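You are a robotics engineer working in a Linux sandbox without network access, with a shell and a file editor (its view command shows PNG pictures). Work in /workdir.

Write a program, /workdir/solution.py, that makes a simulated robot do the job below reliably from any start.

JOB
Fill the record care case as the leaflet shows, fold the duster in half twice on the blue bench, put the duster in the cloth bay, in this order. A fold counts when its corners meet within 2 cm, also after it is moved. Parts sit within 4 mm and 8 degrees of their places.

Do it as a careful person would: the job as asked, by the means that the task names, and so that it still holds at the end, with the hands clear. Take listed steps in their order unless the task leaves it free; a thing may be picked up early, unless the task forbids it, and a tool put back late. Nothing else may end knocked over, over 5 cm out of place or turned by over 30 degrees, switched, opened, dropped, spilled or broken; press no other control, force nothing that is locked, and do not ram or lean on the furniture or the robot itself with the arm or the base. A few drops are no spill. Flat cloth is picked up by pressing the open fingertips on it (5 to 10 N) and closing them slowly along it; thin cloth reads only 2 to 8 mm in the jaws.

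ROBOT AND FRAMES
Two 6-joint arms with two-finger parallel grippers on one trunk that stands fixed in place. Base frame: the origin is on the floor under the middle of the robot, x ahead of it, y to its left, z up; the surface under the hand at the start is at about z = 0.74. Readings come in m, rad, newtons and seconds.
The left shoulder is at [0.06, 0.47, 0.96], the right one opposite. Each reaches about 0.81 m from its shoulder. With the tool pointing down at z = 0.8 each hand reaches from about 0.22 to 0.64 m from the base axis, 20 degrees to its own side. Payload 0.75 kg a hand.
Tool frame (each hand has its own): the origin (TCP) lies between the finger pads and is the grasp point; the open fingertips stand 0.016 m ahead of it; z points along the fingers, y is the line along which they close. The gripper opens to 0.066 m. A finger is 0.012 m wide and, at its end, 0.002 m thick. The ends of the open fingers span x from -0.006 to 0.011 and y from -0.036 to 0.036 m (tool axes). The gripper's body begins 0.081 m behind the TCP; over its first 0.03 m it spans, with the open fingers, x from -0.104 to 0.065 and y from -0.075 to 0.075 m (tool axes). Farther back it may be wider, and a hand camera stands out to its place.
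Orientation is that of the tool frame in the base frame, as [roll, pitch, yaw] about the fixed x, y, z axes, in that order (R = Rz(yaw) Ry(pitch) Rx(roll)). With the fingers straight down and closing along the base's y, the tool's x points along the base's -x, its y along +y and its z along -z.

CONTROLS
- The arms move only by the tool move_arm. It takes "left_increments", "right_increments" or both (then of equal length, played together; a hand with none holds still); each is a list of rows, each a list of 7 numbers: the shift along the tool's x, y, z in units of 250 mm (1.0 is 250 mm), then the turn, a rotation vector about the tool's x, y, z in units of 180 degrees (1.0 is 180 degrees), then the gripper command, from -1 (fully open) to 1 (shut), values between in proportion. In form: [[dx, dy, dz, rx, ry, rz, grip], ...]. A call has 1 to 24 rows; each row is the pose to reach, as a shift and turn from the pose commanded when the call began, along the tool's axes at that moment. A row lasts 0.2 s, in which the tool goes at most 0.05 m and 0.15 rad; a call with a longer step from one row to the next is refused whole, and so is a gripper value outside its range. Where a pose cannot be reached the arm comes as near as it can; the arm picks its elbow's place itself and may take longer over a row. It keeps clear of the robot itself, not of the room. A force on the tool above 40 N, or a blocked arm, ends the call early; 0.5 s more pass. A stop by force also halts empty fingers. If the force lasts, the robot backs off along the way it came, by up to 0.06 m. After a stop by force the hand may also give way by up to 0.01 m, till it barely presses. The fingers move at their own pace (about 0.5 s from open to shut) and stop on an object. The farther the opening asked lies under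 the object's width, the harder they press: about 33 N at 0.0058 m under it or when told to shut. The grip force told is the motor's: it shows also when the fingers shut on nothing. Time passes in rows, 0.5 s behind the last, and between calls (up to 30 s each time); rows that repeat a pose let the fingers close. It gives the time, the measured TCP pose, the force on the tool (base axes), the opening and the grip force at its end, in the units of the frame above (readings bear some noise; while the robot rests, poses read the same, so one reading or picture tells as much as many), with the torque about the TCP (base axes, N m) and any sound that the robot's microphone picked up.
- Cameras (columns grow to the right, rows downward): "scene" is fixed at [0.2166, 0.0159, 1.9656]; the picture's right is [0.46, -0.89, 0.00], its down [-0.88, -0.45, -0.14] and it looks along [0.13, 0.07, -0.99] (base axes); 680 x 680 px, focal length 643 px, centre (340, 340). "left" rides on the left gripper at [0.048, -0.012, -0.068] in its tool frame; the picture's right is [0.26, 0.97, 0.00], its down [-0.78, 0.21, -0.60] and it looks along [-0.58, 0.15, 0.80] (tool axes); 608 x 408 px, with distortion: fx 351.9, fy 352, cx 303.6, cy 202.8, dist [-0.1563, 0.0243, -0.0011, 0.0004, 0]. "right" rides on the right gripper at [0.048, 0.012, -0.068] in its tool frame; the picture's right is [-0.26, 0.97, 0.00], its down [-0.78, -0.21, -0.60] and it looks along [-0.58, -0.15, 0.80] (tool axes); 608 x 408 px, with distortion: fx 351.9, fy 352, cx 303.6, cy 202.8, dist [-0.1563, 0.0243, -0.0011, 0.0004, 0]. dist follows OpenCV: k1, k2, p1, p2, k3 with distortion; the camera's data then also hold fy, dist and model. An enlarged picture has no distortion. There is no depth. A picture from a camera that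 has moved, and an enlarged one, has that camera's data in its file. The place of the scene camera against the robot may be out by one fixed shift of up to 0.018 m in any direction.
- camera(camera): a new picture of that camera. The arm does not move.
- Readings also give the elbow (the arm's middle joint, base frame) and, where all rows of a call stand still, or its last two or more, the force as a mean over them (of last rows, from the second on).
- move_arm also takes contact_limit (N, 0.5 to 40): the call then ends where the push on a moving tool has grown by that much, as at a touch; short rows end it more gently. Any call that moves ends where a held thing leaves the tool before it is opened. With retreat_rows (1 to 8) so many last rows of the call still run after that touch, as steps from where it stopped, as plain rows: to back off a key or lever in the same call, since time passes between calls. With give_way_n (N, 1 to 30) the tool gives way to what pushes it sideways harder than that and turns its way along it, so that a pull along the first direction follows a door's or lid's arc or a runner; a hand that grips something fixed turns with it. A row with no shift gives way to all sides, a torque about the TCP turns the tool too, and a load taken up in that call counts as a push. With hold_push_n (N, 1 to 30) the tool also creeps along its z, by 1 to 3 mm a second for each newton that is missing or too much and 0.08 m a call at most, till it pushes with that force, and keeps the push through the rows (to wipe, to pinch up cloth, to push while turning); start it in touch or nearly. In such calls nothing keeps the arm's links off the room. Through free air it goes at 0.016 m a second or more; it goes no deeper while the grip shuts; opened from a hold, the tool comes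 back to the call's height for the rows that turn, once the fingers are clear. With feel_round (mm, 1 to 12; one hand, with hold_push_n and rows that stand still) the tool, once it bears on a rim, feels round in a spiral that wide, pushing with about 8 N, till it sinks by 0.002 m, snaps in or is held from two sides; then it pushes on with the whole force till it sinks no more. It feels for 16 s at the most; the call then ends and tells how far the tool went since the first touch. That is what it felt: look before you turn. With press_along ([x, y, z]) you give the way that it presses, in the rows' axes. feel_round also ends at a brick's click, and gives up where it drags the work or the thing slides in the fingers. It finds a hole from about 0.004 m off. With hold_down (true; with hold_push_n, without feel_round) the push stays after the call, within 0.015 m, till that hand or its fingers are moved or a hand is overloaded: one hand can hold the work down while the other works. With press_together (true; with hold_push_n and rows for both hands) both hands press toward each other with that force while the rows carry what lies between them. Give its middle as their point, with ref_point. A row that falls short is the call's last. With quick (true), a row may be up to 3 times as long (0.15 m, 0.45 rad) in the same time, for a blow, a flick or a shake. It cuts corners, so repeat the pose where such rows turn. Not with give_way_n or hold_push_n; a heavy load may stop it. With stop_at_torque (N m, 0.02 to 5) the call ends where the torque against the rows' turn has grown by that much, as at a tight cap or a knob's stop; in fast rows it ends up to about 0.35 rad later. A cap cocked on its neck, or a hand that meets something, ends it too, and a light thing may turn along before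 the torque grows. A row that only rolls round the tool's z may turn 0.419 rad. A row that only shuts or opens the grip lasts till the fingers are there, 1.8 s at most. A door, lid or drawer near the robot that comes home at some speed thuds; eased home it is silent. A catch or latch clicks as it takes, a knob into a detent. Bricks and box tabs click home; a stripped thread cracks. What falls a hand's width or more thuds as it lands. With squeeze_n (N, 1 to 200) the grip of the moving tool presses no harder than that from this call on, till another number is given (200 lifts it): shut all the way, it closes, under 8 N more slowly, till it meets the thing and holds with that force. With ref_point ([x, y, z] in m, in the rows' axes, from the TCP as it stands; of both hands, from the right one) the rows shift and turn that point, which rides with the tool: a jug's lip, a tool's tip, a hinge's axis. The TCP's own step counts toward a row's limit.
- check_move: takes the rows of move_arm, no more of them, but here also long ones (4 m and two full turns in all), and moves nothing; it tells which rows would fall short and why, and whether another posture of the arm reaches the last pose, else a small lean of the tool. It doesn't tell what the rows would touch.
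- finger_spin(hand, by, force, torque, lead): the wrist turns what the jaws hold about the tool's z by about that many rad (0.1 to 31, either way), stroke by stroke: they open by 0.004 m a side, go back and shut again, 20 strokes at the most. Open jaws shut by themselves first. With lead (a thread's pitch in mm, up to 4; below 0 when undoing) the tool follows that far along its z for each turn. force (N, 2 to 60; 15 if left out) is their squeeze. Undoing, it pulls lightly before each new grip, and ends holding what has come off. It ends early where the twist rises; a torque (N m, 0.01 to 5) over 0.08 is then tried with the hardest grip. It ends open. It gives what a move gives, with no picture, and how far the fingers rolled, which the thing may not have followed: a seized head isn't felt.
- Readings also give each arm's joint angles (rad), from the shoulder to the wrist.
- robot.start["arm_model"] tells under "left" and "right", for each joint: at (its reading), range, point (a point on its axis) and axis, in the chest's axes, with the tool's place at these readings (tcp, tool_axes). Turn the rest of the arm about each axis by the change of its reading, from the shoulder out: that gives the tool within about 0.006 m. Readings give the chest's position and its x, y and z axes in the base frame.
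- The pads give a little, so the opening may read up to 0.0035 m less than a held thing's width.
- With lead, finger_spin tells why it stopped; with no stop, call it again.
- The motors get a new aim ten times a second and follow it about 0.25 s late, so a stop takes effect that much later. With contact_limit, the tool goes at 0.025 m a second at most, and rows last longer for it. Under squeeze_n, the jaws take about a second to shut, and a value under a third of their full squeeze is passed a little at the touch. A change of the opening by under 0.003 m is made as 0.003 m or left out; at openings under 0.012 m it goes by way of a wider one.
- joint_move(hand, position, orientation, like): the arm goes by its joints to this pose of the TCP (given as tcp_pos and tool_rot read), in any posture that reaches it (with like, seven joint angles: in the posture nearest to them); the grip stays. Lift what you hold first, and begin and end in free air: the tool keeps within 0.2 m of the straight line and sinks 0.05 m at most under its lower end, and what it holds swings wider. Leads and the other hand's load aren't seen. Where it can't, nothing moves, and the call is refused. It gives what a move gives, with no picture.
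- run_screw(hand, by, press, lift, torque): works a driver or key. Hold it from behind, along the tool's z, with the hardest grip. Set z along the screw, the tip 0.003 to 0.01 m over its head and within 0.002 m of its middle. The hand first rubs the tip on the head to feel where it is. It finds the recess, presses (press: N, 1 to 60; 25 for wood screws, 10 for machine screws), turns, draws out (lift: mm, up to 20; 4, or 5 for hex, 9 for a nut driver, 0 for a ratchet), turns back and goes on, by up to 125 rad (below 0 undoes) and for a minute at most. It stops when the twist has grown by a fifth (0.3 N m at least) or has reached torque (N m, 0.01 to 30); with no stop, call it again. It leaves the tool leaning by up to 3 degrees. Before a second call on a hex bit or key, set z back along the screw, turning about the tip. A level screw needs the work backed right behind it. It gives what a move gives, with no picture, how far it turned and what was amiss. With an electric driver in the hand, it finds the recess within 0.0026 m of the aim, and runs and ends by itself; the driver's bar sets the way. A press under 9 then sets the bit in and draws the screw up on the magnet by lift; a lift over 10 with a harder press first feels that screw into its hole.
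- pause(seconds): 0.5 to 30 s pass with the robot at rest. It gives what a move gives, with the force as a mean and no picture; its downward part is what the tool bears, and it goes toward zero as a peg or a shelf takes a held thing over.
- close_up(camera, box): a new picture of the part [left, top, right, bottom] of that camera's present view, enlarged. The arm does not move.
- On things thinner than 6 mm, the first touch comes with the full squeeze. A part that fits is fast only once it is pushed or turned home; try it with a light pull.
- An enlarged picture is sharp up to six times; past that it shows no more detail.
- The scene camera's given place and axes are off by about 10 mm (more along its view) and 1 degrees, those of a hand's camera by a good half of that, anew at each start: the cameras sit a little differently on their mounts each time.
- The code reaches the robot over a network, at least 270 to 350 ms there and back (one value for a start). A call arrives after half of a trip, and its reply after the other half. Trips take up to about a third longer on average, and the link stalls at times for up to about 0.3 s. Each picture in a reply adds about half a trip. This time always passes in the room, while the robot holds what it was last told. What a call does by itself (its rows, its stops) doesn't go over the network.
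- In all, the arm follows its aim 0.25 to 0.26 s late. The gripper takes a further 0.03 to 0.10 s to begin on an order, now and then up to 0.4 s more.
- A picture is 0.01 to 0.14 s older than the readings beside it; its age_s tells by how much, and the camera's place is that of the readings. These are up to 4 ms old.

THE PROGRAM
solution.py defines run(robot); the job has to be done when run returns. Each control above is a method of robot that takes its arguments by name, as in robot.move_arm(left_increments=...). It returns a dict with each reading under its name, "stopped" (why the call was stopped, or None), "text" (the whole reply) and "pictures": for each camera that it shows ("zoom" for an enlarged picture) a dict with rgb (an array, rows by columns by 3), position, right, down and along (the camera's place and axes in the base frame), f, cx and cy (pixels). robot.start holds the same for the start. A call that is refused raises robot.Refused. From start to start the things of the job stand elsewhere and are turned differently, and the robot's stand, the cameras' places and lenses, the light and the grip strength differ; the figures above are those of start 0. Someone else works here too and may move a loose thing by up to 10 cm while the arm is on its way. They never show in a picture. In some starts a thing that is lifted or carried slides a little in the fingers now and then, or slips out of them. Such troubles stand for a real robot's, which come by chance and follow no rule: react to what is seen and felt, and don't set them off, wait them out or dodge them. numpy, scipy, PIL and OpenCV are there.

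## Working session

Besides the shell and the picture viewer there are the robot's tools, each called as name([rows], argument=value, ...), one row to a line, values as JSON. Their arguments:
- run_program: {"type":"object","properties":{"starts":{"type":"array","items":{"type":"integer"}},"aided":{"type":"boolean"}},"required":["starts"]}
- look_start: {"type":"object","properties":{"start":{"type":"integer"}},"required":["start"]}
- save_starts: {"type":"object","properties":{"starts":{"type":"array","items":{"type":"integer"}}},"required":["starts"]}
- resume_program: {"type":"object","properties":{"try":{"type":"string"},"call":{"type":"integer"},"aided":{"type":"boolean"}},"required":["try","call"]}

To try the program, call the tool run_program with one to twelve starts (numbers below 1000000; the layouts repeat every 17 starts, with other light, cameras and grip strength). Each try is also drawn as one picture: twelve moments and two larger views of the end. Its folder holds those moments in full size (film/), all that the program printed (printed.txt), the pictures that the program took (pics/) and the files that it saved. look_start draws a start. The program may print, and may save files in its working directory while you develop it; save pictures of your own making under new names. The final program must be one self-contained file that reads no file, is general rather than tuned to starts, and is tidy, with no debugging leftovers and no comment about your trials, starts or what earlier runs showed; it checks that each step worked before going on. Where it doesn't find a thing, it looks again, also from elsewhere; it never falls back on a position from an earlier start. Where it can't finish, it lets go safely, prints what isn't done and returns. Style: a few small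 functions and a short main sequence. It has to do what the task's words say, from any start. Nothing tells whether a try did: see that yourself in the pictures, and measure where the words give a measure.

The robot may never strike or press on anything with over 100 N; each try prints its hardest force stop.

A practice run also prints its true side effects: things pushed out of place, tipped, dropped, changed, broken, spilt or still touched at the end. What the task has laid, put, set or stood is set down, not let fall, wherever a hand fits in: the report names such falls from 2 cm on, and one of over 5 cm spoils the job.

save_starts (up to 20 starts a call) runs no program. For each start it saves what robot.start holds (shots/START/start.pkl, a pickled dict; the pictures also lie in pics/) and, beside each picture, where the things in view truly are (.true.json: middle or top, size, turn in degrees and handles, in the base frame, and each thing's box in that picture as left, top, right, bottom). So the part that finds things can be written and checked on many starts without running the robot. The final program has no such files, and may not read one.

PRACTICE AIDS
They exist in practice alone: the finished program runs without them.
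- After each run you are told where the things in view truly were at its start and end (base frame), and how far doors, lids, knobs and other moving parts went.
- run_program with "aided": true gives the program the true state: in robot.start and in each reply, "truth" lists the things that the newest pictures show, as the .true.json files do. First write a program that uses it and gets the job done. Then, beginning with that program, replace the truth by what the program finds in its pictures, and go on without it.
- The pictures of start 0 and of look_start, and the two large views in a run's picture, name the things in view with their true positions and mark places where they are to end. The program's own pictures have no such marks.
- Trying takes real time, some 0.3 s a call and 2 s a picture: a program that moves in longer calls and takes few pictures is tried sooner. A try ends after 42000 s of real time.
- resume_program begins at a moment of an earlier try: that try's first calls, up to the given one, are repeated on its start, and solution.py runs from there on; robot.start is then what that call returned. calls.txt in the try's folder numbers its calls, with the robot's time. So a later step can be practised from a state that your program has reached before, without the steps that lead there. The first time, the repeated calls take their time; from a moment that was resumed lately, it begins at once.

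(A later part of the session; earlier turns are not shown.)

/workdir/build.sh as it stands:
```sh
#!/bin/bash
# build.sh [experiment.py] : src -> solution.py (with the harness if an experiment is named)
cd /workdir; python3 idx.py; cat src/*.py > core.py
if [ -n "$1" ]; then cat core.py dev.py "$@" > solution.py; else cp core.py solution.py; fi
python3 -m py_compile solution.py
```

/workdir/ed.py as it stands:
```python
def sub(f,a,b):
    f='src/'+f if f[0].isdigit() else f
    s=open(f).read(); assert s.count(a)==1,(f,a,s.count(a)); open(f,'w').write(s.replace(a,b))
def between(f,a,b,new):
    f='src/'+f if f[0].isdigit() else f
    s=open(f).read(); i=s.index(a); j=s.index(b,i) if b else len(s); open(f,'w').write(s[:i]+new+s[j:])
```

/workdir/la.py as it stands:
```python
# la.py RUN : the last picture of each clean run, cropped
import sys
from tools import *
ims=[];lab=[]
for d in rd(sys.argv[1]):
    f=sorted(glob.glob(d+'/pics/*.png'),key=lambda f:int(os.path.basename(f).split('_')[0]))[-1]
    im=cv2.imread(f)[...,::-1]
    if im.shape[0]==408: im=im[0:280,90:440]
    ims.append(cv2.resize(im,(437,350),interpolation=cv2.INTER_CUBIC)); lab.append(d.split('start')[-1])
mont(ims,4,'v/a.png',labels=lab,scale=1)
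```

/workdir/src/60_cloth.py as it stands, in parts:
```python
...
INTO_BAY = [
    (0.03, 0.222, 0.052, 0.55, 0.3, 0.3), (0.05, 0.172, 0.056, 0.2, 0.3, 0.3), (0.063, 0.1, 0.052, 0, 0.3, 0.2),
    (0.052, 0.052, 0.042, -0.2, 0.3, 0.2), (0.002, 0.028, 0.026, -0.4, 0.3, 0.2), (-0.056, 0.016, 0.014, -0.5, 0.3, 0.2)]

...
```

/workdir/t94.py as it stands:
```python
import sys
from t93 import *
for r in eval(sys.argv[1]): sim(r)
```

View /workdir/v/a.png

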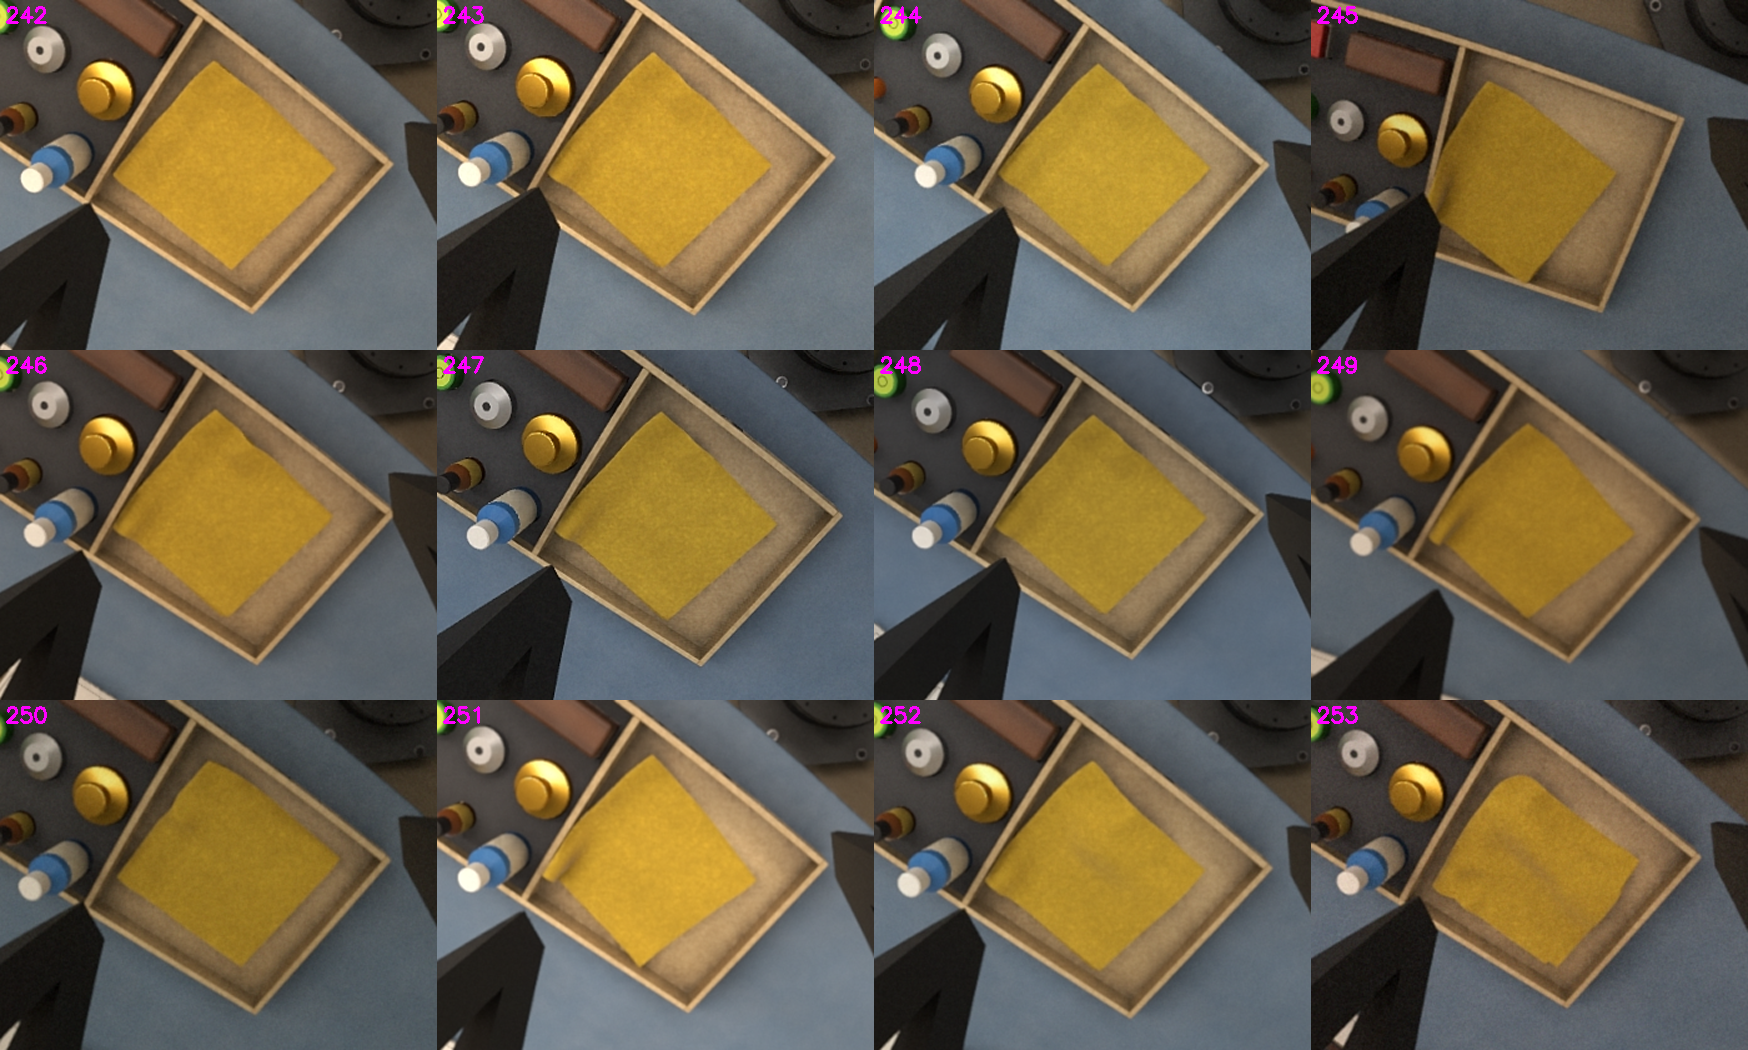

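```bash
cd /workdir; python3 - <<'E'
from ed import *
sub('src/60_cloth.py','''(0.063, 0.1, 0.052, 0, 0.3, 0.2),
    (0.052, 0.052, 0.042, -0.2, 0.3, 0.2), (0.002, 0.028, 0.026, -0.4, 0.3, 0.2), (-0.056, 0.016, 0.014, -0.5, 0.3, 0.2)]''','''(0.063, 0.1, 0.052, 0.02, 0.3, 0.2),
    (0.052, 0.052, 0.042, -0.15, 0.3, 0.2), (0.002, 0.029, 0.026, -0.3, 0.3, 0.2), (-0.056, 0.018, 0.014, -0.37, 0.3, 0.2)]''')
E
./build.sh; python3 t94.py "[INTO_BAY]"
```

```text
[ 29 223  53 -11 133 118  23  25]
[ 50 173  58 -14 126  97  23  25]
[ 63 103  55 -15 115  85  20  26]
[ 52  53  45 -26 103  75  20  15]
[  4  30  29 -57  81  67  20  23]
[-54  18  17 -48  58  63  20   9]
worst off -78.0 start [0.8349 0.4236 0.12  ] room 7.3
```

```bash
cd /workdir; cp solution.py bak/solution_212.py; cp -r src bak/src_212
```

```text
(no output)
```

run_program(starts=[254,255,256,257,258,259,260,261,262,263,264,265])

```text
start 254: the program ran to its end; ended at 1140 s after 457 calls; force stops 0; side effects: none; picture: runs/212_start254/film.png
truly, at the start (base frame, m): wash bottle middle [0.649, -0.145, 0.788], turned -81.0 degrees; stylus fluid bottle middle [0.598, -0.219, 0.771], turned -103.0 degrees; stylus brush middle [0.595, -0.339, 0.761], turned -55.0 degrees; record weight middle [0.63, -0.061, 0.762], turned -107.0 degrees; single adapter middle [0.55, -0.142, 0.754], turned -84.0 degrees; bubble level middle [0.562, -0.269, 0.753], turned -77.0 degrees; record brush middle [0.574, 0.05, 0.755], turned -65.0 degrees; spare stylus pod middle [0.635, -0.287, 0.756], turned -115.0 degrees; duster middle [0.47, 0.271, 0.742], its own corners [[0.301, 0.39, 0.741], [0.341, 0.115, 0.741], [0.637, 0.146, 0.741], [0.594, 0.438, 0.741]], 98% lying open; blue bench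 top [0.625, 0.1, 0.74], turned -90.0 degrees; cloth bay top [0.4, -0.071, 0.746], turned -90.0 degrees; record care case middle [0.4, -0.155, 0.755], turned -90.0 degrees
truly, at the end (base frame, m): wash bottle middle [0.465, -0.202, 0.794], turned -21.0 degrees; stylus fluid bottle middle [0.465, -0.258, 0.777], turned -117.0 degrees; stylus brush middle [0.465, -0.309, 0.767], turned 35.0 degrees; record weight middle [0.399, -0.204, 0.768], turned -61.0 degrees; single adapter middle [0.399, -0.265, 0.76], turned -24.0 degrees; bubble level middle [0.398, -0.314, 0.759], turned -16.0 degrees; record brush middle [0.332, -0.224, 0.761], turned -90.0 degrees; spare stylus pod middle [0.333, -0.308, 0.762], turned 90.0 degrees; duster middle [0.406, -0.085, 0.748], its own corners [[0.488, -0.029, 0.747], [0.486, -0.027, 0.75], [0.488, -0.027, 0.748], [0.487, -0.027, 0.747]], 26% lying open; blue bench top [0.625, 0.1, 0.74], turned -90.0 degrees; cloth bay top [0.399, -0.071, 0.746], turned -90.0 degrees

start 255: the program ran to its end; ended at 1120 s after 447 calls; force stops 0; side effects: none; picture: runs/212_start255/film.png
truly, at the start (base frame, m): wash bottle middle [0.678, -0.133, 0.788], turned -106.0 degrees; stylus fluid bottle middle [0.601, -0.178, 0.771], turned -86.0 degrees; stylus brush middle [0.559, -0.227, 0.761], turned -109.0 degrees; record weight middle [0.553, -0.098, 0.762], turned -86.0 degrees; single adapter middle [0.544, -0.159, 0.754], turned -90.0 degrees; bubble level middle [0.65, -0.189, 0.753], turned -57.0 degrees; record brush middle [0.554, 0.023, 0.755], turned -112.0 degrees; spare stylus pod middle [0.63, -0.328, 0.756], turned -48.0 degrees; duster middle [0.47, 0.271, 0.742], its own corners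 [[0.301, 0.39, 0.741], [0.341, 0.115, 0.741], [0.637, 0.146, 0.741], [0.594, 0.438, 0.741]], 98% lying open; blue bench top [0.625, 0.1, 0.74], turned -90.0 degrees; cloth bay top [0.4, -0.071, 0.746], turned -90.0 degrees; record care case middle [0.4, -0.155, 0.755], turned -90.0 degrees
truly, at the end (base frame, m): wash bottle middle [0.465, -0.2, 0.794], turned -152.0 degrees; stylus fluid bottle middle [0.467, -0.256, 0.777], turned -116.0 degrees; stylus brush middle [0.466, -0.308, 0.767], turned -33.0 degrees; record weight middle [0.401, -0.203, 0.768], turned -86.0 degrees; single adapter middle [0.401, -0.262, 0.76], turned -30.0 degrees; bubble level middle [0.401, -0.312, 0.759], turned -148.0 degrees; record brush middle [0.334, -0.225, 0.761], turned -90.0 degrees; spare stylus pod middle [0.334, -0.309, 0.762], turned 180.0 degrees; duster middle [0.397, -0.073, 0.748], its own corners [[0.47, -0.004, 0.747], [0.465, -0.003, 0.749], [0.466, 0.0, 0.748], [0.465, 0.0, 0.747]], 26% lying open; blue bench top [0.625, 0.1, 0.74], turned -90.0 degrees; cloth bay top [0.4, -0.07, 0.746], turned -90.0 degrees

start 256: the program ran to its end; ended at 1034 s after 411 calls; force stops 0; side effects: none; picture: runs/212_start256/film.png
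truly, at the start (base frame, m): wash bottle middle [0.651, -0.145, 0.788], turned -109.0 degrees; stylus fluid bottle middle [0.596, -0.24, 0.771], turned -86.0 degrees; stylus brush middle [0.539, -0.373, 0.761], turned -102.0 degrees; record weight middle [0.619, -0.073, 0.762], turned -94.0 degrees; single adapter middle [0.542, -0.129, 0.754], turned -108.0 degrees; bubble level middle [0.643, -0.209, 0.753], turned -93.0 degrees; record brush middle [0.581, 0.018, 0.755], turned -45.0 degrees; spare stylus pod middle [0.547, -0.258, 0.756], turned -78.0 degrees; duster middle [0.47, 0.271, 0.742], its own corners [[0.301, 0.39, 0.741], [0.341, 0.115, 0.741], [0.637, 0.146, 0.741], [0.594, 0.438, 0.741]], 98% lying open; blue bench top [0.625, 0.1, 0.74], turned -90.0 degrees; cloth bay top [0.4, -0.071, 0.746], turned -90.0 degrees
truly, at the end (base frame, m): wash bottle middle [0.467, -0.2, 0.794], turned -139.0 degrees; stylus fluid bottle middle [0.467, -0.256, 0.777], turned -101.0 degrees; stylus brush middle [0.469, -0.307, 0.767], turned 18.0 degrees; record weight middle [0.401, -0.204, 0.768], turned -110.0 degrees; single adapter middle [0.403, -0.262, 0.76], turned -48.0 degrees; bubble level middle [0.402, -0.312, 0.759], turned 146.0 degrees; record brush middle [0.336, -0.223, 0.761], turned -90.0 degrees; spare stylus pod middle [0.337, -0.308, 0.762], turned 0.0 degrees; duster middle [0.341, 0.154, 0.744], its own corners [[0.309, 0.248, 0.741], [0.265, 0.215, 0.743], [0.265, 0.219, 0.741], [0.269, 0.226, 0.741]], 27% lying open; blue bench top [0.625, 0.1, 0.74], turned -90.0 degrees; cloth bay top [0.401, -0.07, 0.746], turned -90.0 degrees
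Stopped: the duster's corners do not meet. Not done: fold the duster twice; put the duster in its bay.

start 257: the program ran to its end; ended at 1067 s after 423 calls; force stops 0; side effects: none; picture: runs/212_start257/film.png
truly, at the start (base frame, m): wash bottle middle [0.595, -0.103, 0.788], turned -98.0 degrees; stylus fluid bottle middle [0.651, -0.128, 0.771], turned -69.0 degrees; stylus brush middle [0.581, -0.349, 0.761], turned -61.0 degrees; record weight middle [0.64, -0.028, 0.762], turned -97.0 degrees; single adapter middle [0.561, -0.18, 0.754], turned -74.0 degrees; bubble level middle [0.638, -0.187, 0.753], turned -108.0 degrees; record brush middle [0.568, 0.007, 0.755], turned -88.0 degrees; spare stylus pod middle [0.586, -0.261, 0.756], turned -70.0 degrees; duster middle [0.47, 0.271, 0.742], its own corners [[0.301, 0.39, 0.741], [0.341, 0.115, 0.741], [0.637, 0.146, 0.741], [0.594, 0.438, 0.741]], 98% lying open; blue bench top [0.625, 0.1, 0.74], turned -90.0 degrees; cloth bay top [0.4, -0.071, 0.746], turned -90.0 degrees
truly, at the end (base frame, m): wash bottle middle [0.467, -0.2, 0.794], turned -94.0 degrees; stylus fluid bottle middle [0.467, -0.256, 0.777], turned -129.0 degrees; stylus brush middle [0.466, -0.308, 0.767], turned 59.0 degrees; record weight middle [0.4, -0.204, 0.768], turned -96.0 degrees; single adapter middle [0.401, -0.264, 0.76], turned -13.0 degrees; bubble level middle [0.4, -0.312, 0.759], turned 134.0 degrees; record brush middle [0.334, -0.225, 0.761], turned -90.0 degrees; spare stylus pod middle [0.335, -0.308, 0.762], turned 0.0 degrees; duster middle [0.388, -0.06, 0.75], its own corners [[0.447, 0.021, 0.747], [0.442, 0.02, 0.749], [0.442, 0.023, 0.748], [0.443, 0.022,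 0.747]], 26% lying open; blue bench top [0.625, 0.1, 0.74], turned -90.0 degrees; cloth bay top [0.4, -0.071, 0.746], turned -90.0 degrees

start 258: the program ran to its end; ended at 988 s after 396 calls; force stops 0; side effects: none; picture: runs/212_start258/film.png
truly, at the start (base frame, m): wash bottle middle [0.613, -0.144, 0.788], turned -91.0 degrees; stylus fluid bottle middle [0.612, -0.245, 0.771], turned -79.0 degrees; stylus brush middle [0.549, -0.333, 0.761], turned -105.0 degrees; record weight middle [0.571, -0.071, 0.762], turned -89.0 degrees; single adapter middle [0.557, -0.194, 0.754], turned -79.0 degrees; bubble level middle [0.56, -0.271, 0.753], turned -114.0 degrees; record brush middle [0.599, 0.037, 0.755], turned -92.0 degrees; spare stylus pod middle [0.618, -0.326, 0.756], turned -89.0 degrees; duster middle [0.47, 0.271, 0.742], its own corners [[0.301, 0.39, 0.741], [0.341, 0.115, 0.741], [0.637, 0.146, 0.741], [0.594, 0.438, 0.741]], 98% lying open; blue bench top [0.625, 0.1, 0.74], turned -90.0 degrees; cloth bay top [0.4, -0.071, 0.746], turned -90.0 degrees
truly, at the end (base frame, m): wash bottle middle [0.465, -0.201, 0.794], turned -45.0 degrees; stylus fluid bottle middle [0.464, -0.257, 0.777], turned -79.0 degrees; stylus brush middle [0.465, -0.309, 0.767], turned -13.0 degrees; record weight middle [0.397, -0.204, 0.768], turned -44.0 degrees; single adapter middle [0.398, -0.264, 0.76], turned 11.0 degrees; bubble level middle [0.397, -0.313, 0.759], turned -24.0 degrees; record brush middle [0.332, -0.224, 0.761], turned 90.0 degrees; spare stylus pod middle [0.332, -0.309, 0.762], turned -179.0 degrees; duster middle [0.381, -0.067, 0.752], its own corners [[0.437, 0.018, 0.747], [0.421, 0.019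, 0.75], [0.42, 0.017, 0.749], [0.424, 0.018, 0.748]], 25% lying open; blue bench top [0.625, 0.1, 0.74], turned -90.0 degrees; cloth bay top [0.398, -0.071, 0.746], turned -90.0 degrees

start 259: the program ran to its end; ended at 1100 s after 442 calls; force stops 0; side effects: none; picture: runs/212_start259/film.png
truly, at the start (base frame, m): wash bottle middle [0.652, -0.155, 0.788], turned -71.0 degrees; stylus fluid bottle middle [0.706, -0.163, 0.771], turned -68.0 degrees; stylus brush middle [0.587, -0.321, 0.761], turned -76.0 degrees; record weight middle [0.635, -0.062, 0.762], turned -55.0 degrees; single adapter middle [0.554, -0.172, 0.754], turned -95.0 degrees; bubble level middle [0.549, -0.273, 0.753], turned -105.0 degrees; record brush middle [0.542, -0.004, 0.755], turned -98.0 degrees; spare stylus pod middle [0.63, -0.255, 0.756], turned -56.0 degrees; duster middle [0.47, 0.271, 0.742], its own corners [[0.301, 0.39, 0.741], [0.341, 0.115, 0.741], [0.637, 0.146, 0.741], [0.594, 0.438, 0.741]], 98% lying open; blue bench top [0.625, 0.1, 0.74], turned -90.0 degrees; cloth bay top [0.4, -0.071, 0.746], turned -90.0 degrees
truly, at the end (base frame, m): wash bottle middle [0.467, -0.2, 0.794], turned 4.0 degrees; stylus fluid bottle middle [0.467, -0.257, 0.777], turned -9.0 degrees; stylus brush middle [0.466, -0.308, 0.767], turned -46.0 degrees; record weight middle [0.401, -0.204, 0.768], turned 5.0 degrees; single adapter middle [0.4, -0.264, 0.76], turned -20.0 degrees; bubble level middle [0.4, -0.313, 0.759], turned -1.0 degrees; record brush middle [0.335, -0.224, 0.761], turned -90.0 degrees; spare stylus pod middle [0.334, -0.309, 0.762], turned 180.0 degrees; duster middle [0.411, -0.083, 0.748], its own corners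 [[0.495, -0.027, 0.747], [0.49, -0.025, 0.749], [0.492, -0.024, 0.748], [0.494, -0.025, 0.747]], 26% lying open; blue bench top [0.625, 0.1, 0.74], turned -90.0 degrees; cloth bay top [0.4, -0.071, 0.746], turned -90.0 degrees

start 260: the program ran to its end; ended at 1003 s after 406 calls; force stops 0; side effects: none; picture: runs/212_start260/film.png
truly, at the start (base frame, m): wash bottle middle [0.644, -0.158, 0.788], turned -56.0 degrees; stylus fluid bottle middle [0.667, -0.229, 0.771], turned -64.0 degrees; stylus brush middle [0.55, -0.337, 0.761], turned -75.0 degrees; record weight middle [0.561, -0.075, 0.762], turned -99.0 degrees; single adapter middle [0.563, -0.152, 0.754], turned -68.0 degrees; bubble level middle [0.612, -0.238, 0.753], turned -85.0 degrees; record brush middle [0.574, 0.059, 0.755], turned -74.0 degrees; spare stylus pod middle [0.642, -0.331, 0.756], turned -52.0 degrees; duster middle [0.47, 0.271, 0.742], its own corners [[0.301, 0.39, 0.741], [0.341, 0.115, 0.741], [0.637, 0.146, 0.741], [0.594, 0.438, 0.741]], 98% lying open; blue bench top [0.625, 0.1, 0.74], turned -90.0 degrees; cloth bay top [0.4, -0.071, 0.746], turned -90.0 degrees; record care case middle [0.4, -0.155, 0.755], turned -90.0 degrees
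truly, at the end (base frame, m): wash bottle middle [0.466, -0.2, 0.794], turned -101.0 degrees; stylus fluid bottle middle [0.466, -0.256, 0.777], turned -125.0 degrees; stylus brush middle [0.466, -0.308, 0.767], turned 13.0 degrees; record weight middle [0.4, -0.203, 0.768], turned -69.0 degrees; single adapter middle [0.4, -0.263, 0.76], turned -24.0 degrees; bubble level middle [0.4, -0.312, 0.759], turned 154.0 degrees; record brush middle [0.334, -0.224, 0.761], turned 90.0 degrees; spare stylus pod middle [0.335, -0.308, 0.762], turned -180.0 degrees; duster middle [0.408, -0.082, 0.748], its own corners [[0.492, -0.025, 0.747], [0.486, -0.023, 0.749], [0.489, -0.022, 0.748], [0.491, -0.024, 0.747]], 26% lying open; blue bench top [0.625, 0.1, 0.74], turned -90.0 degrees; cloth bay top [0.4, -0.071, 0.746], turned -90.0 degrees

start 261: the program ran to its end; ended at 1214 s after 472 calls; force stops 0; side effects: none; picture: runs/212_start261/film.png
truly, at the start (base frame, m): wash bottle middle [0.654, -0.119, 0.788], turned -104.0 degrees; stylus fluid bottle middle [0.691, -0.204, 0.771], turned -108.0 degrees; stylus brush middle [0.551, -0.305, 0.761], turned -102.0 degrees; record weight middle [0.633, -0.049, 0.762], turned -87.0 degrees; single adapter middle [0.566, -0.147, 0.754], turned -69.0 degrees; bubble level middle [0.608, -0.239, 0.753], turned -111.0 degrees; record brush middle [0.545, -0.042, 0.755], turned -100.0 degrees; spare stylus pod middle [0.548, -0.225, 0.756], turned -54.0 degrees; duster middle [0.47, 0.271, 0.742], its own corners [[0.301, 0.39, 0.741], [0.341, 0.115, 0.741], [0.637, 0.146, 0.741], [0.594, 0.438, 0.741]], 98% lying open; blue bench top [0.625, 0.1, 0.74], turned -90.0 degrees; cloth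 bay top [0.4, -0.071, 0.746], turned -90.0 degrees; record care case middle [0.4, -0.155, 0.755], turned -90.0 degrees
truly, at the end (base frame, m): wash bottle middle [0.467, -0.201, 0.794], turned -175.0 degrees; stylus fluid bottle middle [0.466, -0.257, 0.777], turned -168.0 degrees; stylus brush middle [0.466, -0.309, 0.767], turned -12.0 degrees; record weight middle [0.401, -0.203, 0.768], turned -26.0 degrees; single adapter middle [0.401, -0.264, 0.76], turned -8.0 degrees; bubble level middle [0.399, -0.313, 0.759], turned 144.0 degrees; record brush middle [0.335, -0.225, 0.761], turned 90.0 degrees; spare stylus pod middle [0.333, -0.308, 0.762], turned 0.0 degrees; duster middle [0.404, -0.078, 0.75], its own corners [[0.476, -0.009, 0.747], [0.474, -0.01, 0.75], [0.475, -0.007, 0.748], [0.475, -0.008, 0.747]], 25% lying open; blue bench top [0.625, 0.1, 0.74], turned -90.0 degrees; cloth bay top [0.4, -0.071, 0.746], turned -90.0 degrees

start 262: the program ran to its end; ended at 978 s after 378 calls; force stops 0; side effects: none; picture: runs/212_start262/film.png
truly, at the start (base frame, m): wash bottle middle [0.683, -0.301, 0.788], turned -70.0 degrees; stylus fluid bottle middle [0.623, -0.301, 0.771], turned -59.0 degrees; stylus brush middle [0.65, -0.492, 0.761], turned -99.0 degrees; record weight middle [0.635, -0.212, 0.762], turned -78.0 degrees; single adapter middle [0.541, -0.311, 0.754], turned -95.0 degrees; bubble level middle [0.613, -0.451, 0.753], turned -89.0 degrees; record brush middle [0.543, -0.22, 0.755], turned -88.0 degrees; spare stylus pod middle [0.684, -0.413, 0.756], turned -61.0 degrees; duster middle [0.47, 0.071, 0.742], its own corners [[0.301, 0.19, 0.741], [0.341, -0.085, 0.741], [0.637, -0.054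, 0.741], [0.594, 0.238, 0.741]], 98% lying open; blue bench top [0.625, -0.1, 0.74], turned -90.0 degrees; cloth bay top [0.4, -0.271, 0.746], turned -90.0 degrees; record care case middle [0.4, -0.355, 0.755], turned -90.0 degrees
truly, at the end (base frame, m): wash bottle middle [0.466, -0.401, 0.794], turned -129.0 degrees; stylus fluid bottle middle [0.467, -0.457, 0.777], turned -74.0 degrees; stylus brush middle [0.466, -0.508, 0.767], turned 171.0 degrees; record weight middle [0.4, -0.404, 0.768], turned 11.0 degrees; single adapter middle [0.4, -0.463, 0.76], turned -155.0 degrees; bubble level middle [0.4, -0.513, 0.759], turned -150.0 degrees; record brush middle [0.333, -0.424, 0.761], turned -90.0 degrees; spare stylus pod middle [0.333, -0.51, 0.762], turned 0.0 degrees; duster middle [0.406, -0.289, 0.749], its own corners [[0.49, -0.239, 0.747], [0.487, -0.235, 0.749], [0.489, -0.232, 0.748], [0.488, -0.234, 0.747]], 25% lying open; blue bench top [0.625, -0.1, 0.74], turned -90.0 degrees; cloth bay top [0.4, -0.271, 0.746], turned -90.0 degrees; record care case middle [0.4, -0.355, 0.755], turned -90.0 degrees

start 263: the program ran to its end; ended at 1179 s after 466 calls; force stops 0; side effects: none; picture: runs/212_start263/film.png
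truly, at the start (base frame, m): wash bottle middle [0.616, -0.142, 0.788], turned -70.0 degrees; stylus fluid bottle middle [0.6, -0.244, 0.771], turned -57.0 degrees; stylus brush middle [0.507, -0.371, 0.761], turned -93.0 degrees; record weight middle [0.55, -0.088, 0.762], turned -85.0 degrees; single adapter middle [0.551, -0.167, 0.754], turned -82.0 degrees; bubble level middle [0.548, -0.248, 0.753], turned -85.0 degrees; record brush middle [0.567, 0.009, 0.755], turned -91.0 degrees; spare stylus pod middle [0.62, -0.322, 0.756], turned -108.0 degrees; duster middle [0.47, 0.271, 0.742], its own corners [[0.301, 0.39, 0.741], [0.341, 0.115, 0.741], [0.637, 0.146, 0.741], [0.594, 0.438, 0.741]], 98% lying open; blue bench top [0.625, 0.1, 0.74], turned -90.0 degrees; cloth bay top [0.4, -0.071, 0.746], turned -90.0 degrees
truly, at the end (base frame, m): wash bottle middle [0.465, -0.201, 0.794], turned -99.0 degrees; stylus fluid bottle middle [0.467, -0.257, 0.777], turned -57.0 degrees; stylus brush middle [0.466, -0.31, 0.767], turned 57.0 degrees; record weight middle [0.4, -0.204, 0.768], turned -39.0 degrees; single adapter middle [0.401, -0.263, 0.76], turned -36.0 degrees; bubble level middle [0.401, -0.314, 0.759], turned 6.0 degrees; record brush middle [0.334, -0.225, 0.761], turned 90.0 degrees; spare stylus pod middle [0.334, -0.309, 0.762], turned 0.0 degrees; duster middle [0.412, -0.084, 0.748], its own corners [[0.494, -0.027, 0.747], [0.492, -0.027, 0.75], [0.494, -0.024, 0.749], [0.494, -0.025, 0.748]], 26% lying open; blue bench top [0.625, 0.1, 0.74], turned -90.0 degrees; cloth bay top [0.4, -0.071, 0.746], turned -90.0 degrees

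start 264: the program ran to its end; ended at 1074 s after 423 calls; force stops 0; side effects: none; picture: runs/212_start264/film.png
truly, at the start (base frame, m): wash bottle middle [0.633, -0.164, 0.788], turned -69.0 degrees; stylus fluid bottle middle [0.695, -0.207, 0.771], turned -76.0 degrees; stylus brush middle [0.576, -0.209, 0.761], turned -60.0 degrees; record weight middle [0.642, -0.058, 0.762], turned -104.0 degrees; single adapter middle [0.543, -0.126, 0.754], turned -114.0 degrees; bubble level middle [0.549, -0.278, 0.753], turned -62.0 degrees; record brush middle [0.564, 0.064, 0.755], turned -78.0 degrees; spare stylus pod middle [0.644, -0.343, 0.756], turned -113.0 degrees; duster middle [0.47, 0.271, 0.742], its own corners [[0.301, 0.39, 0.741], [0.341, 0.115, 0.741], [0.637, 0.146, 0.741], [0.594, 0.438, 0.741]], 98% lying open; blue bench top [0.625, 0.1, 0.74], turned -90.0 degrees; cloth bay top [0.4, -0.071, 0.746], turned -90.0 degrees; record care case middle [0.4, -0.155, 0.755], turned -90.0 degrees
truly, at the end (base frame, m): wash bottle middle [0.466, -0.202, 0.794], turned -25.0 degrees; stylus fluid bottle middle [0.467, -0.257, 0.777], turned 148.0 degrees; stylus brush middle [0.466, -0.309, 0.767], turned 0.0 degrees; record weight middle [0.4, -0.205, 0.768], turned -75.0 degrees; single adapter middle [0.4, -0.265, 0.76], turned -40.0 degrees; bubble level middle [0.4, -0.313, 0.759], turned 27.0 degrees; record brush middle [0.335, -0.225, 0.761], turned -90.0 degrees; spare stylus pod middle [0.335, -0.31, 0.762], turned 180.0 degrees; duster middle [0.412, -0.086, 0.748], its own corners [[0.495, -0.031, 0.747], [0.493, -0.031, 0.749], [0.495, -0.027, 0.748], [0.495, -0.029, 0.747]], 26% lying open; blue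 bench top [0.625, 0.1, 0.74], turned -90.0 degrees; cloth bay top [0.4, -0.071, 0.746], turned -90.0 degrees

start 265: the program ran to its end; ended at 1063 s after 432 calls; force stops 0; side effects: none; picture: runs/212_start265/film.png
truly, at the start (base frame, m): wash bottle middle [0.626, -0.09, 0.788], turned -96.0 degrees; stylus fluid bottle middle [0.606, -0.249, 0.771], turned -94.0 degrees; stylus brush middle [0.486, -0.365, 0.761], turned -86.0 degrees; record weight middle [0.555, -0.09, 0.762], turned -82.0 degrees; single adapter middle [0.629, -0.156, 0.754], turned -88.0 degrees; bubble level middle [0.549, -0.235, 0.753], turned -74.0 degrees; record brush middle [0.542, 0.041, 0.755], turned -88.0 degrees; spare stylus pod middle [0.611, -0.318, 0.756], turned -96.0 degrees; duster middle [0.47, 0.271, 0.742], its own corners [[0.301, 0.39, 0.741], [0.341, 0.115, 0.741], [0.637, 0.146, 0.741], [0.594, 0.439, 0.741]], 98% lying open; blue bench top [0.625, 0.1, 0.74], turned -90.0 degrees; cloth bay top [0.4, -0.071, 0.746], turned -90.0 degrees; record care case middle [0.4, -0.155, 0.755], turned -90.0 degrees
truly, at the end (base frame, m): wash bottle middle [0.468, -0.2, 0.794], turned -51.0 degrees; stylus fluid bottle middle [0.468, -0.255, 0.777], turned -109.0 degrees; stylus brush middle [0.468, -0.308, 0.767], turned -85.0 degrees; record weight middle [0.402, -0.204, 0.768], turned -52.0 degrees; single adapter middle [0.403, -0.263, 0.76], turned 152.0 degrees; bubble level middle [0.403, -0.313, 0.759], turned 12.0 degrees; record brush middle [0.337, -0.224, 0.761], turned -90.0 degrees; spare stylus pod middle [0.336, -0.309, 0.762], turned 90.0 degrees; duster middle [0.411, -0.087, 0.749], its own corners [[0.495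, -0.034, 0.747], [0.493, -0.033, 0.75], [0.495, -0.031, 0.748], [0.495, -0.031, 0.747]], 26% lying open; blue bench top [0.625, 0.1, 0.74], turned -90.0 degrees; cloth bay top [0.402, -0.07, 0.746], turned -90.0 degrees
```

```bash
cd /workdir; python3 la.py 212; grep . runs/212*/printed.txt | head
```

```text
runs/212_start256/printed.txt:Stopped: the duster's corners do not meet. Not done: fold the duster twice; put the duster in its bay.
```

View /workdir/v/a.png

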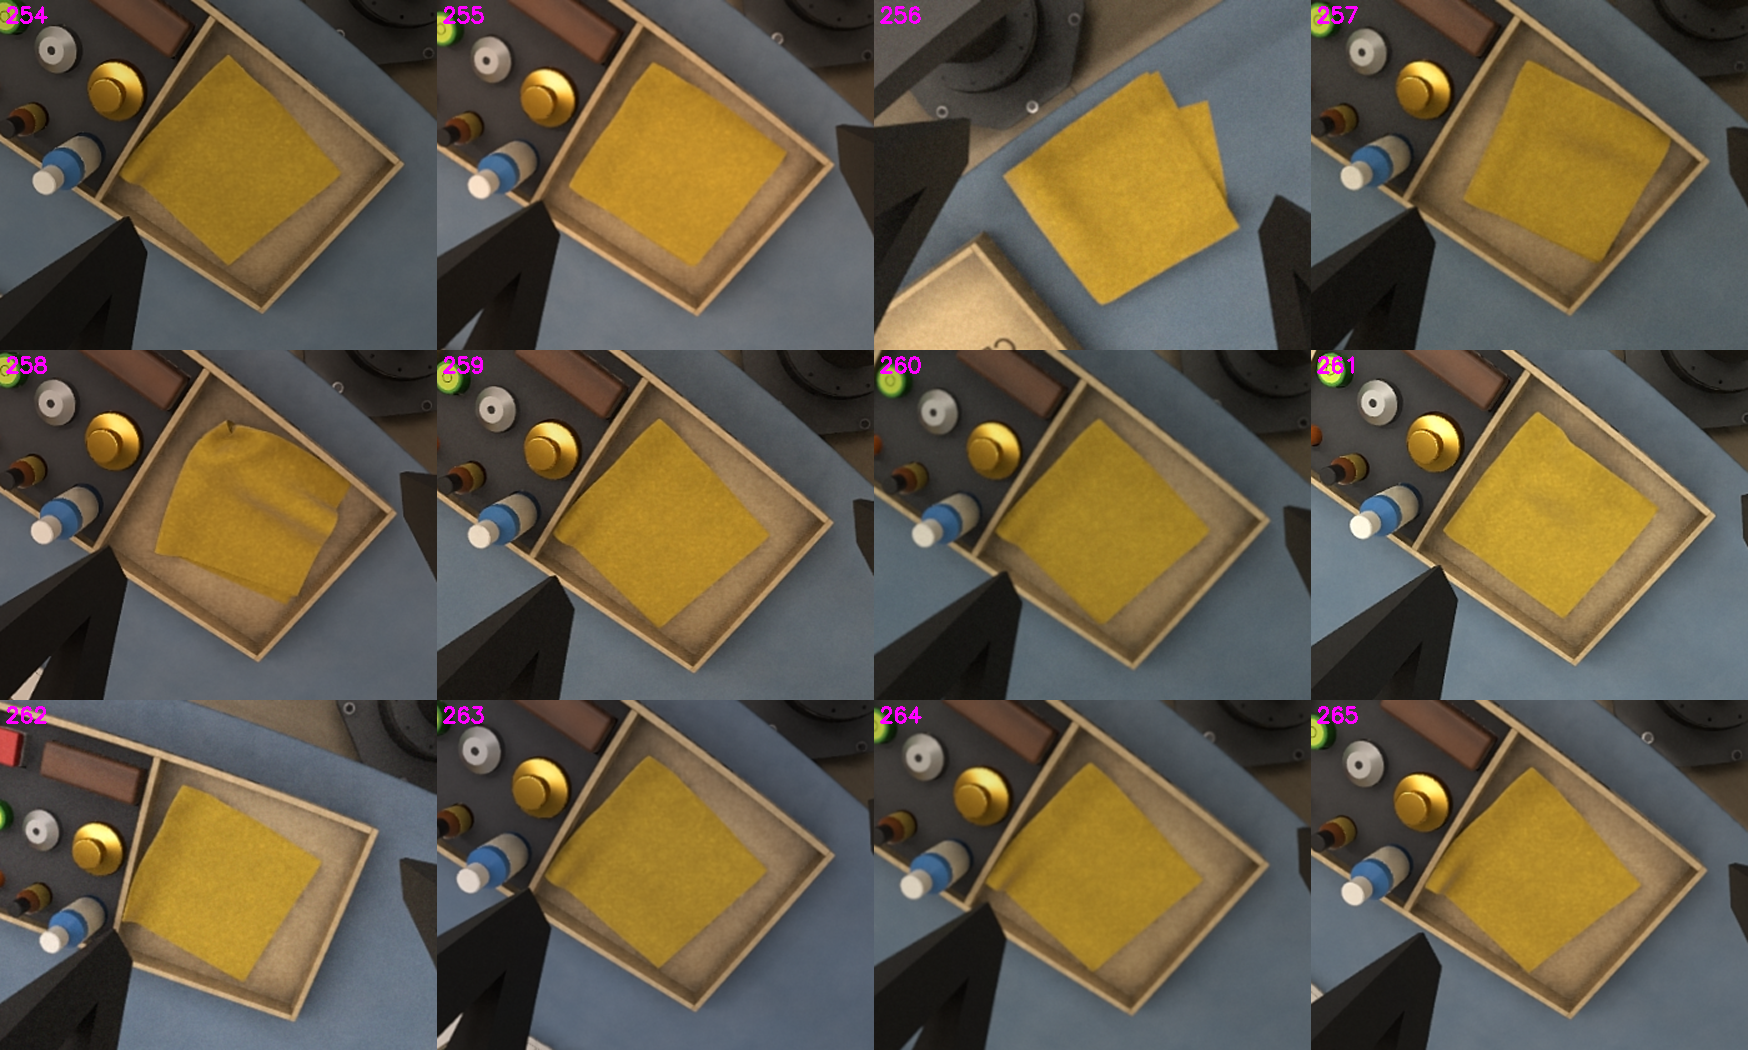

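```bash
cd /workdir; tail -45 runs/212_start256/calls.txt | cut -c1-170; ls runs/212_start256/pics | grep png | tail -12; cat e76.py; cat th.py; cat pe.sh
```

```text
367 911.1 s camera
368 916.9 s move_arm
369 918.5 s move_arm
370 919.5 s joint_move
371 925.2 s move_arm
372 927.8 s move_arm
373 933.5 s move_arm
374 934.9 s move_arm
375 935.2 s camera
376 939.6 s move_arm
377 941.3 s move_arm
378 943.0 s move_arm
379 944.4 s move_arm
380 946.2 s move_arm
381 949.3 s move_arm
382 949.6 s camera
383 950.1 s camera
384 952.2 s move_arm
385 954.2 s move_arm
386 954.5 s camera
387 959.0 s move_arm
388 964.8 s move_arm
389 965.8 s move_arm
390 968.0 s move_arm
391 971.6 s move_arm
392 977.2 s move_arm
393 981.0 s move_arm
394 986.8 s move_arm
395 992.6 s move_arm
396 993.8 s move_arm
397 996.6 s move_arm
398 999.4 s move_arm
399 1005.1 s move_arm
400 1006.5 s move_arm
401 1007.5 s joint_move
402 1013.2 s move_arm
403 1015.6 s move_arm
404 1016.6 s joint_move
405 1016.9 s camera
406 1022.7 s move_arm
407 1024.7 s move_arm
408 1025.0 s camera
409 1030.8 s move_arm
410 1032.8 s move_arm
411 1033.8 s joint_move
372_scene.png
388_scene.png
391_left.png
399_scene.png
410_scene.png
413_left.png
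421_scene.png
428_scene.png
429_left.png
432_scene.png
452_scene.png
455_left.png

def brief(S,label,*arms):
    S.robot.camera(camera='scene'); c=apply(inv(S.case),truth_corners(S.robot,S))[:,:2]
    for a in arms: a.look()
    note('PEEK',label,[(a.side[0],mm(a.opening).item(),round(a.force[2].item())) for a in arms],'far',mi(c[0]),mi(c[3]-c[0]),'near',mi(c[1]),mi(c[2]-c[1]),thing(S.robot,'duster')['top_z'])
N=[0]
def _sj(r,aims,o):
    if N[0]==1 and len(o)==2 and abs(o[0]-TWO_LAYERS[0].openings[0]+0.0165)<1e-6: brief(SC[-1],'held',*aims)
wrap('set_jaws',_sj)
def _ruck(S,t,o,p):
    N[0]+=1; TWO_LAYERS[1]=TWO_LAYERS[1]._replace(**VARIANTS[variant(len(VARIANTS))]); ruck(S,t,o,p); brief(S,'wave',*t)
def _pinch2(S,t,o,p): pinch_wave(S,t,o,p); brief(S,'shut',*t)
ONE_LAYER[0]=ONE_LAYER[0]._replace(action=pinch); TWO_LAYERS[:]=TWO_LAYERS[0]._replace(action=_ruck),TWO_LAYERS[1]._replace(action=_pinch2)
VARIANTS=[{}]
# th.py RUN... : one line for each ruck trial that ends hanging
import sys,glob,re,numpy as np
for r in sys.argv[1:]:
  rows=[]
  for d in sorted(glob.glob('runs/%s_*'%r)):
    t=open(d+'/notes.txt').read(); v=re.findall(r'VARIANT (\d+)',t)
    if not v: print(d,'no trial'); continue
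    s=np.array(eval(re.findall(r'TRUE released (\S+)',t[:t.index('VARIANT')])[-1]))
    out='V%s %s skew %.1f y %d,%d'%(v[-1],d.split('start')[1],(s[3,0]-s[0,0]+s[2,0]-s[1,0])/2,s[3,1]-s[0,1],s[2,1]-s[1,1])
    for lab,arms,f,fo,n,no,top in re.findall(r'PEEK (\w+) (\[.*?\]) far (\S+) (\S+) near (\S+) (\S+) (\S+)',t):
        f,fo,n,no=map(eval,(f,fo,n,no))
        out+=' | %s %d+%d (%d,%d) h%d'%(lab[0],s[0,0]-f[0],n[0]-s[1,0],fo[0],no[0],round(float(top)*1000-740))
    rows.append(out+' => '+(re.findall(r'HANG \S+ spread (.*)',t) or ['none'])[0])
  print('\n'.join(sorted(rows)))
#!/bin/bash
for d in /workdir/runs/$1*; do echo "== $(basename $d) $(grep -o 'VARIANT.*' $d/notes.txt)"; sed -n '/LIFTED/,$p' $d/notes.txt | grep -E "PEEK|TRUE|\] tip|pinched \[\('r', [0-9.]+\)\]|RETRY" | sed -E "s/^\[([0-9]+) [0-9]+\]/\1/; s/[()']//g; s/, / /g; s/  +/ /g; s/TRUE //" | cut -c1-140; done
```

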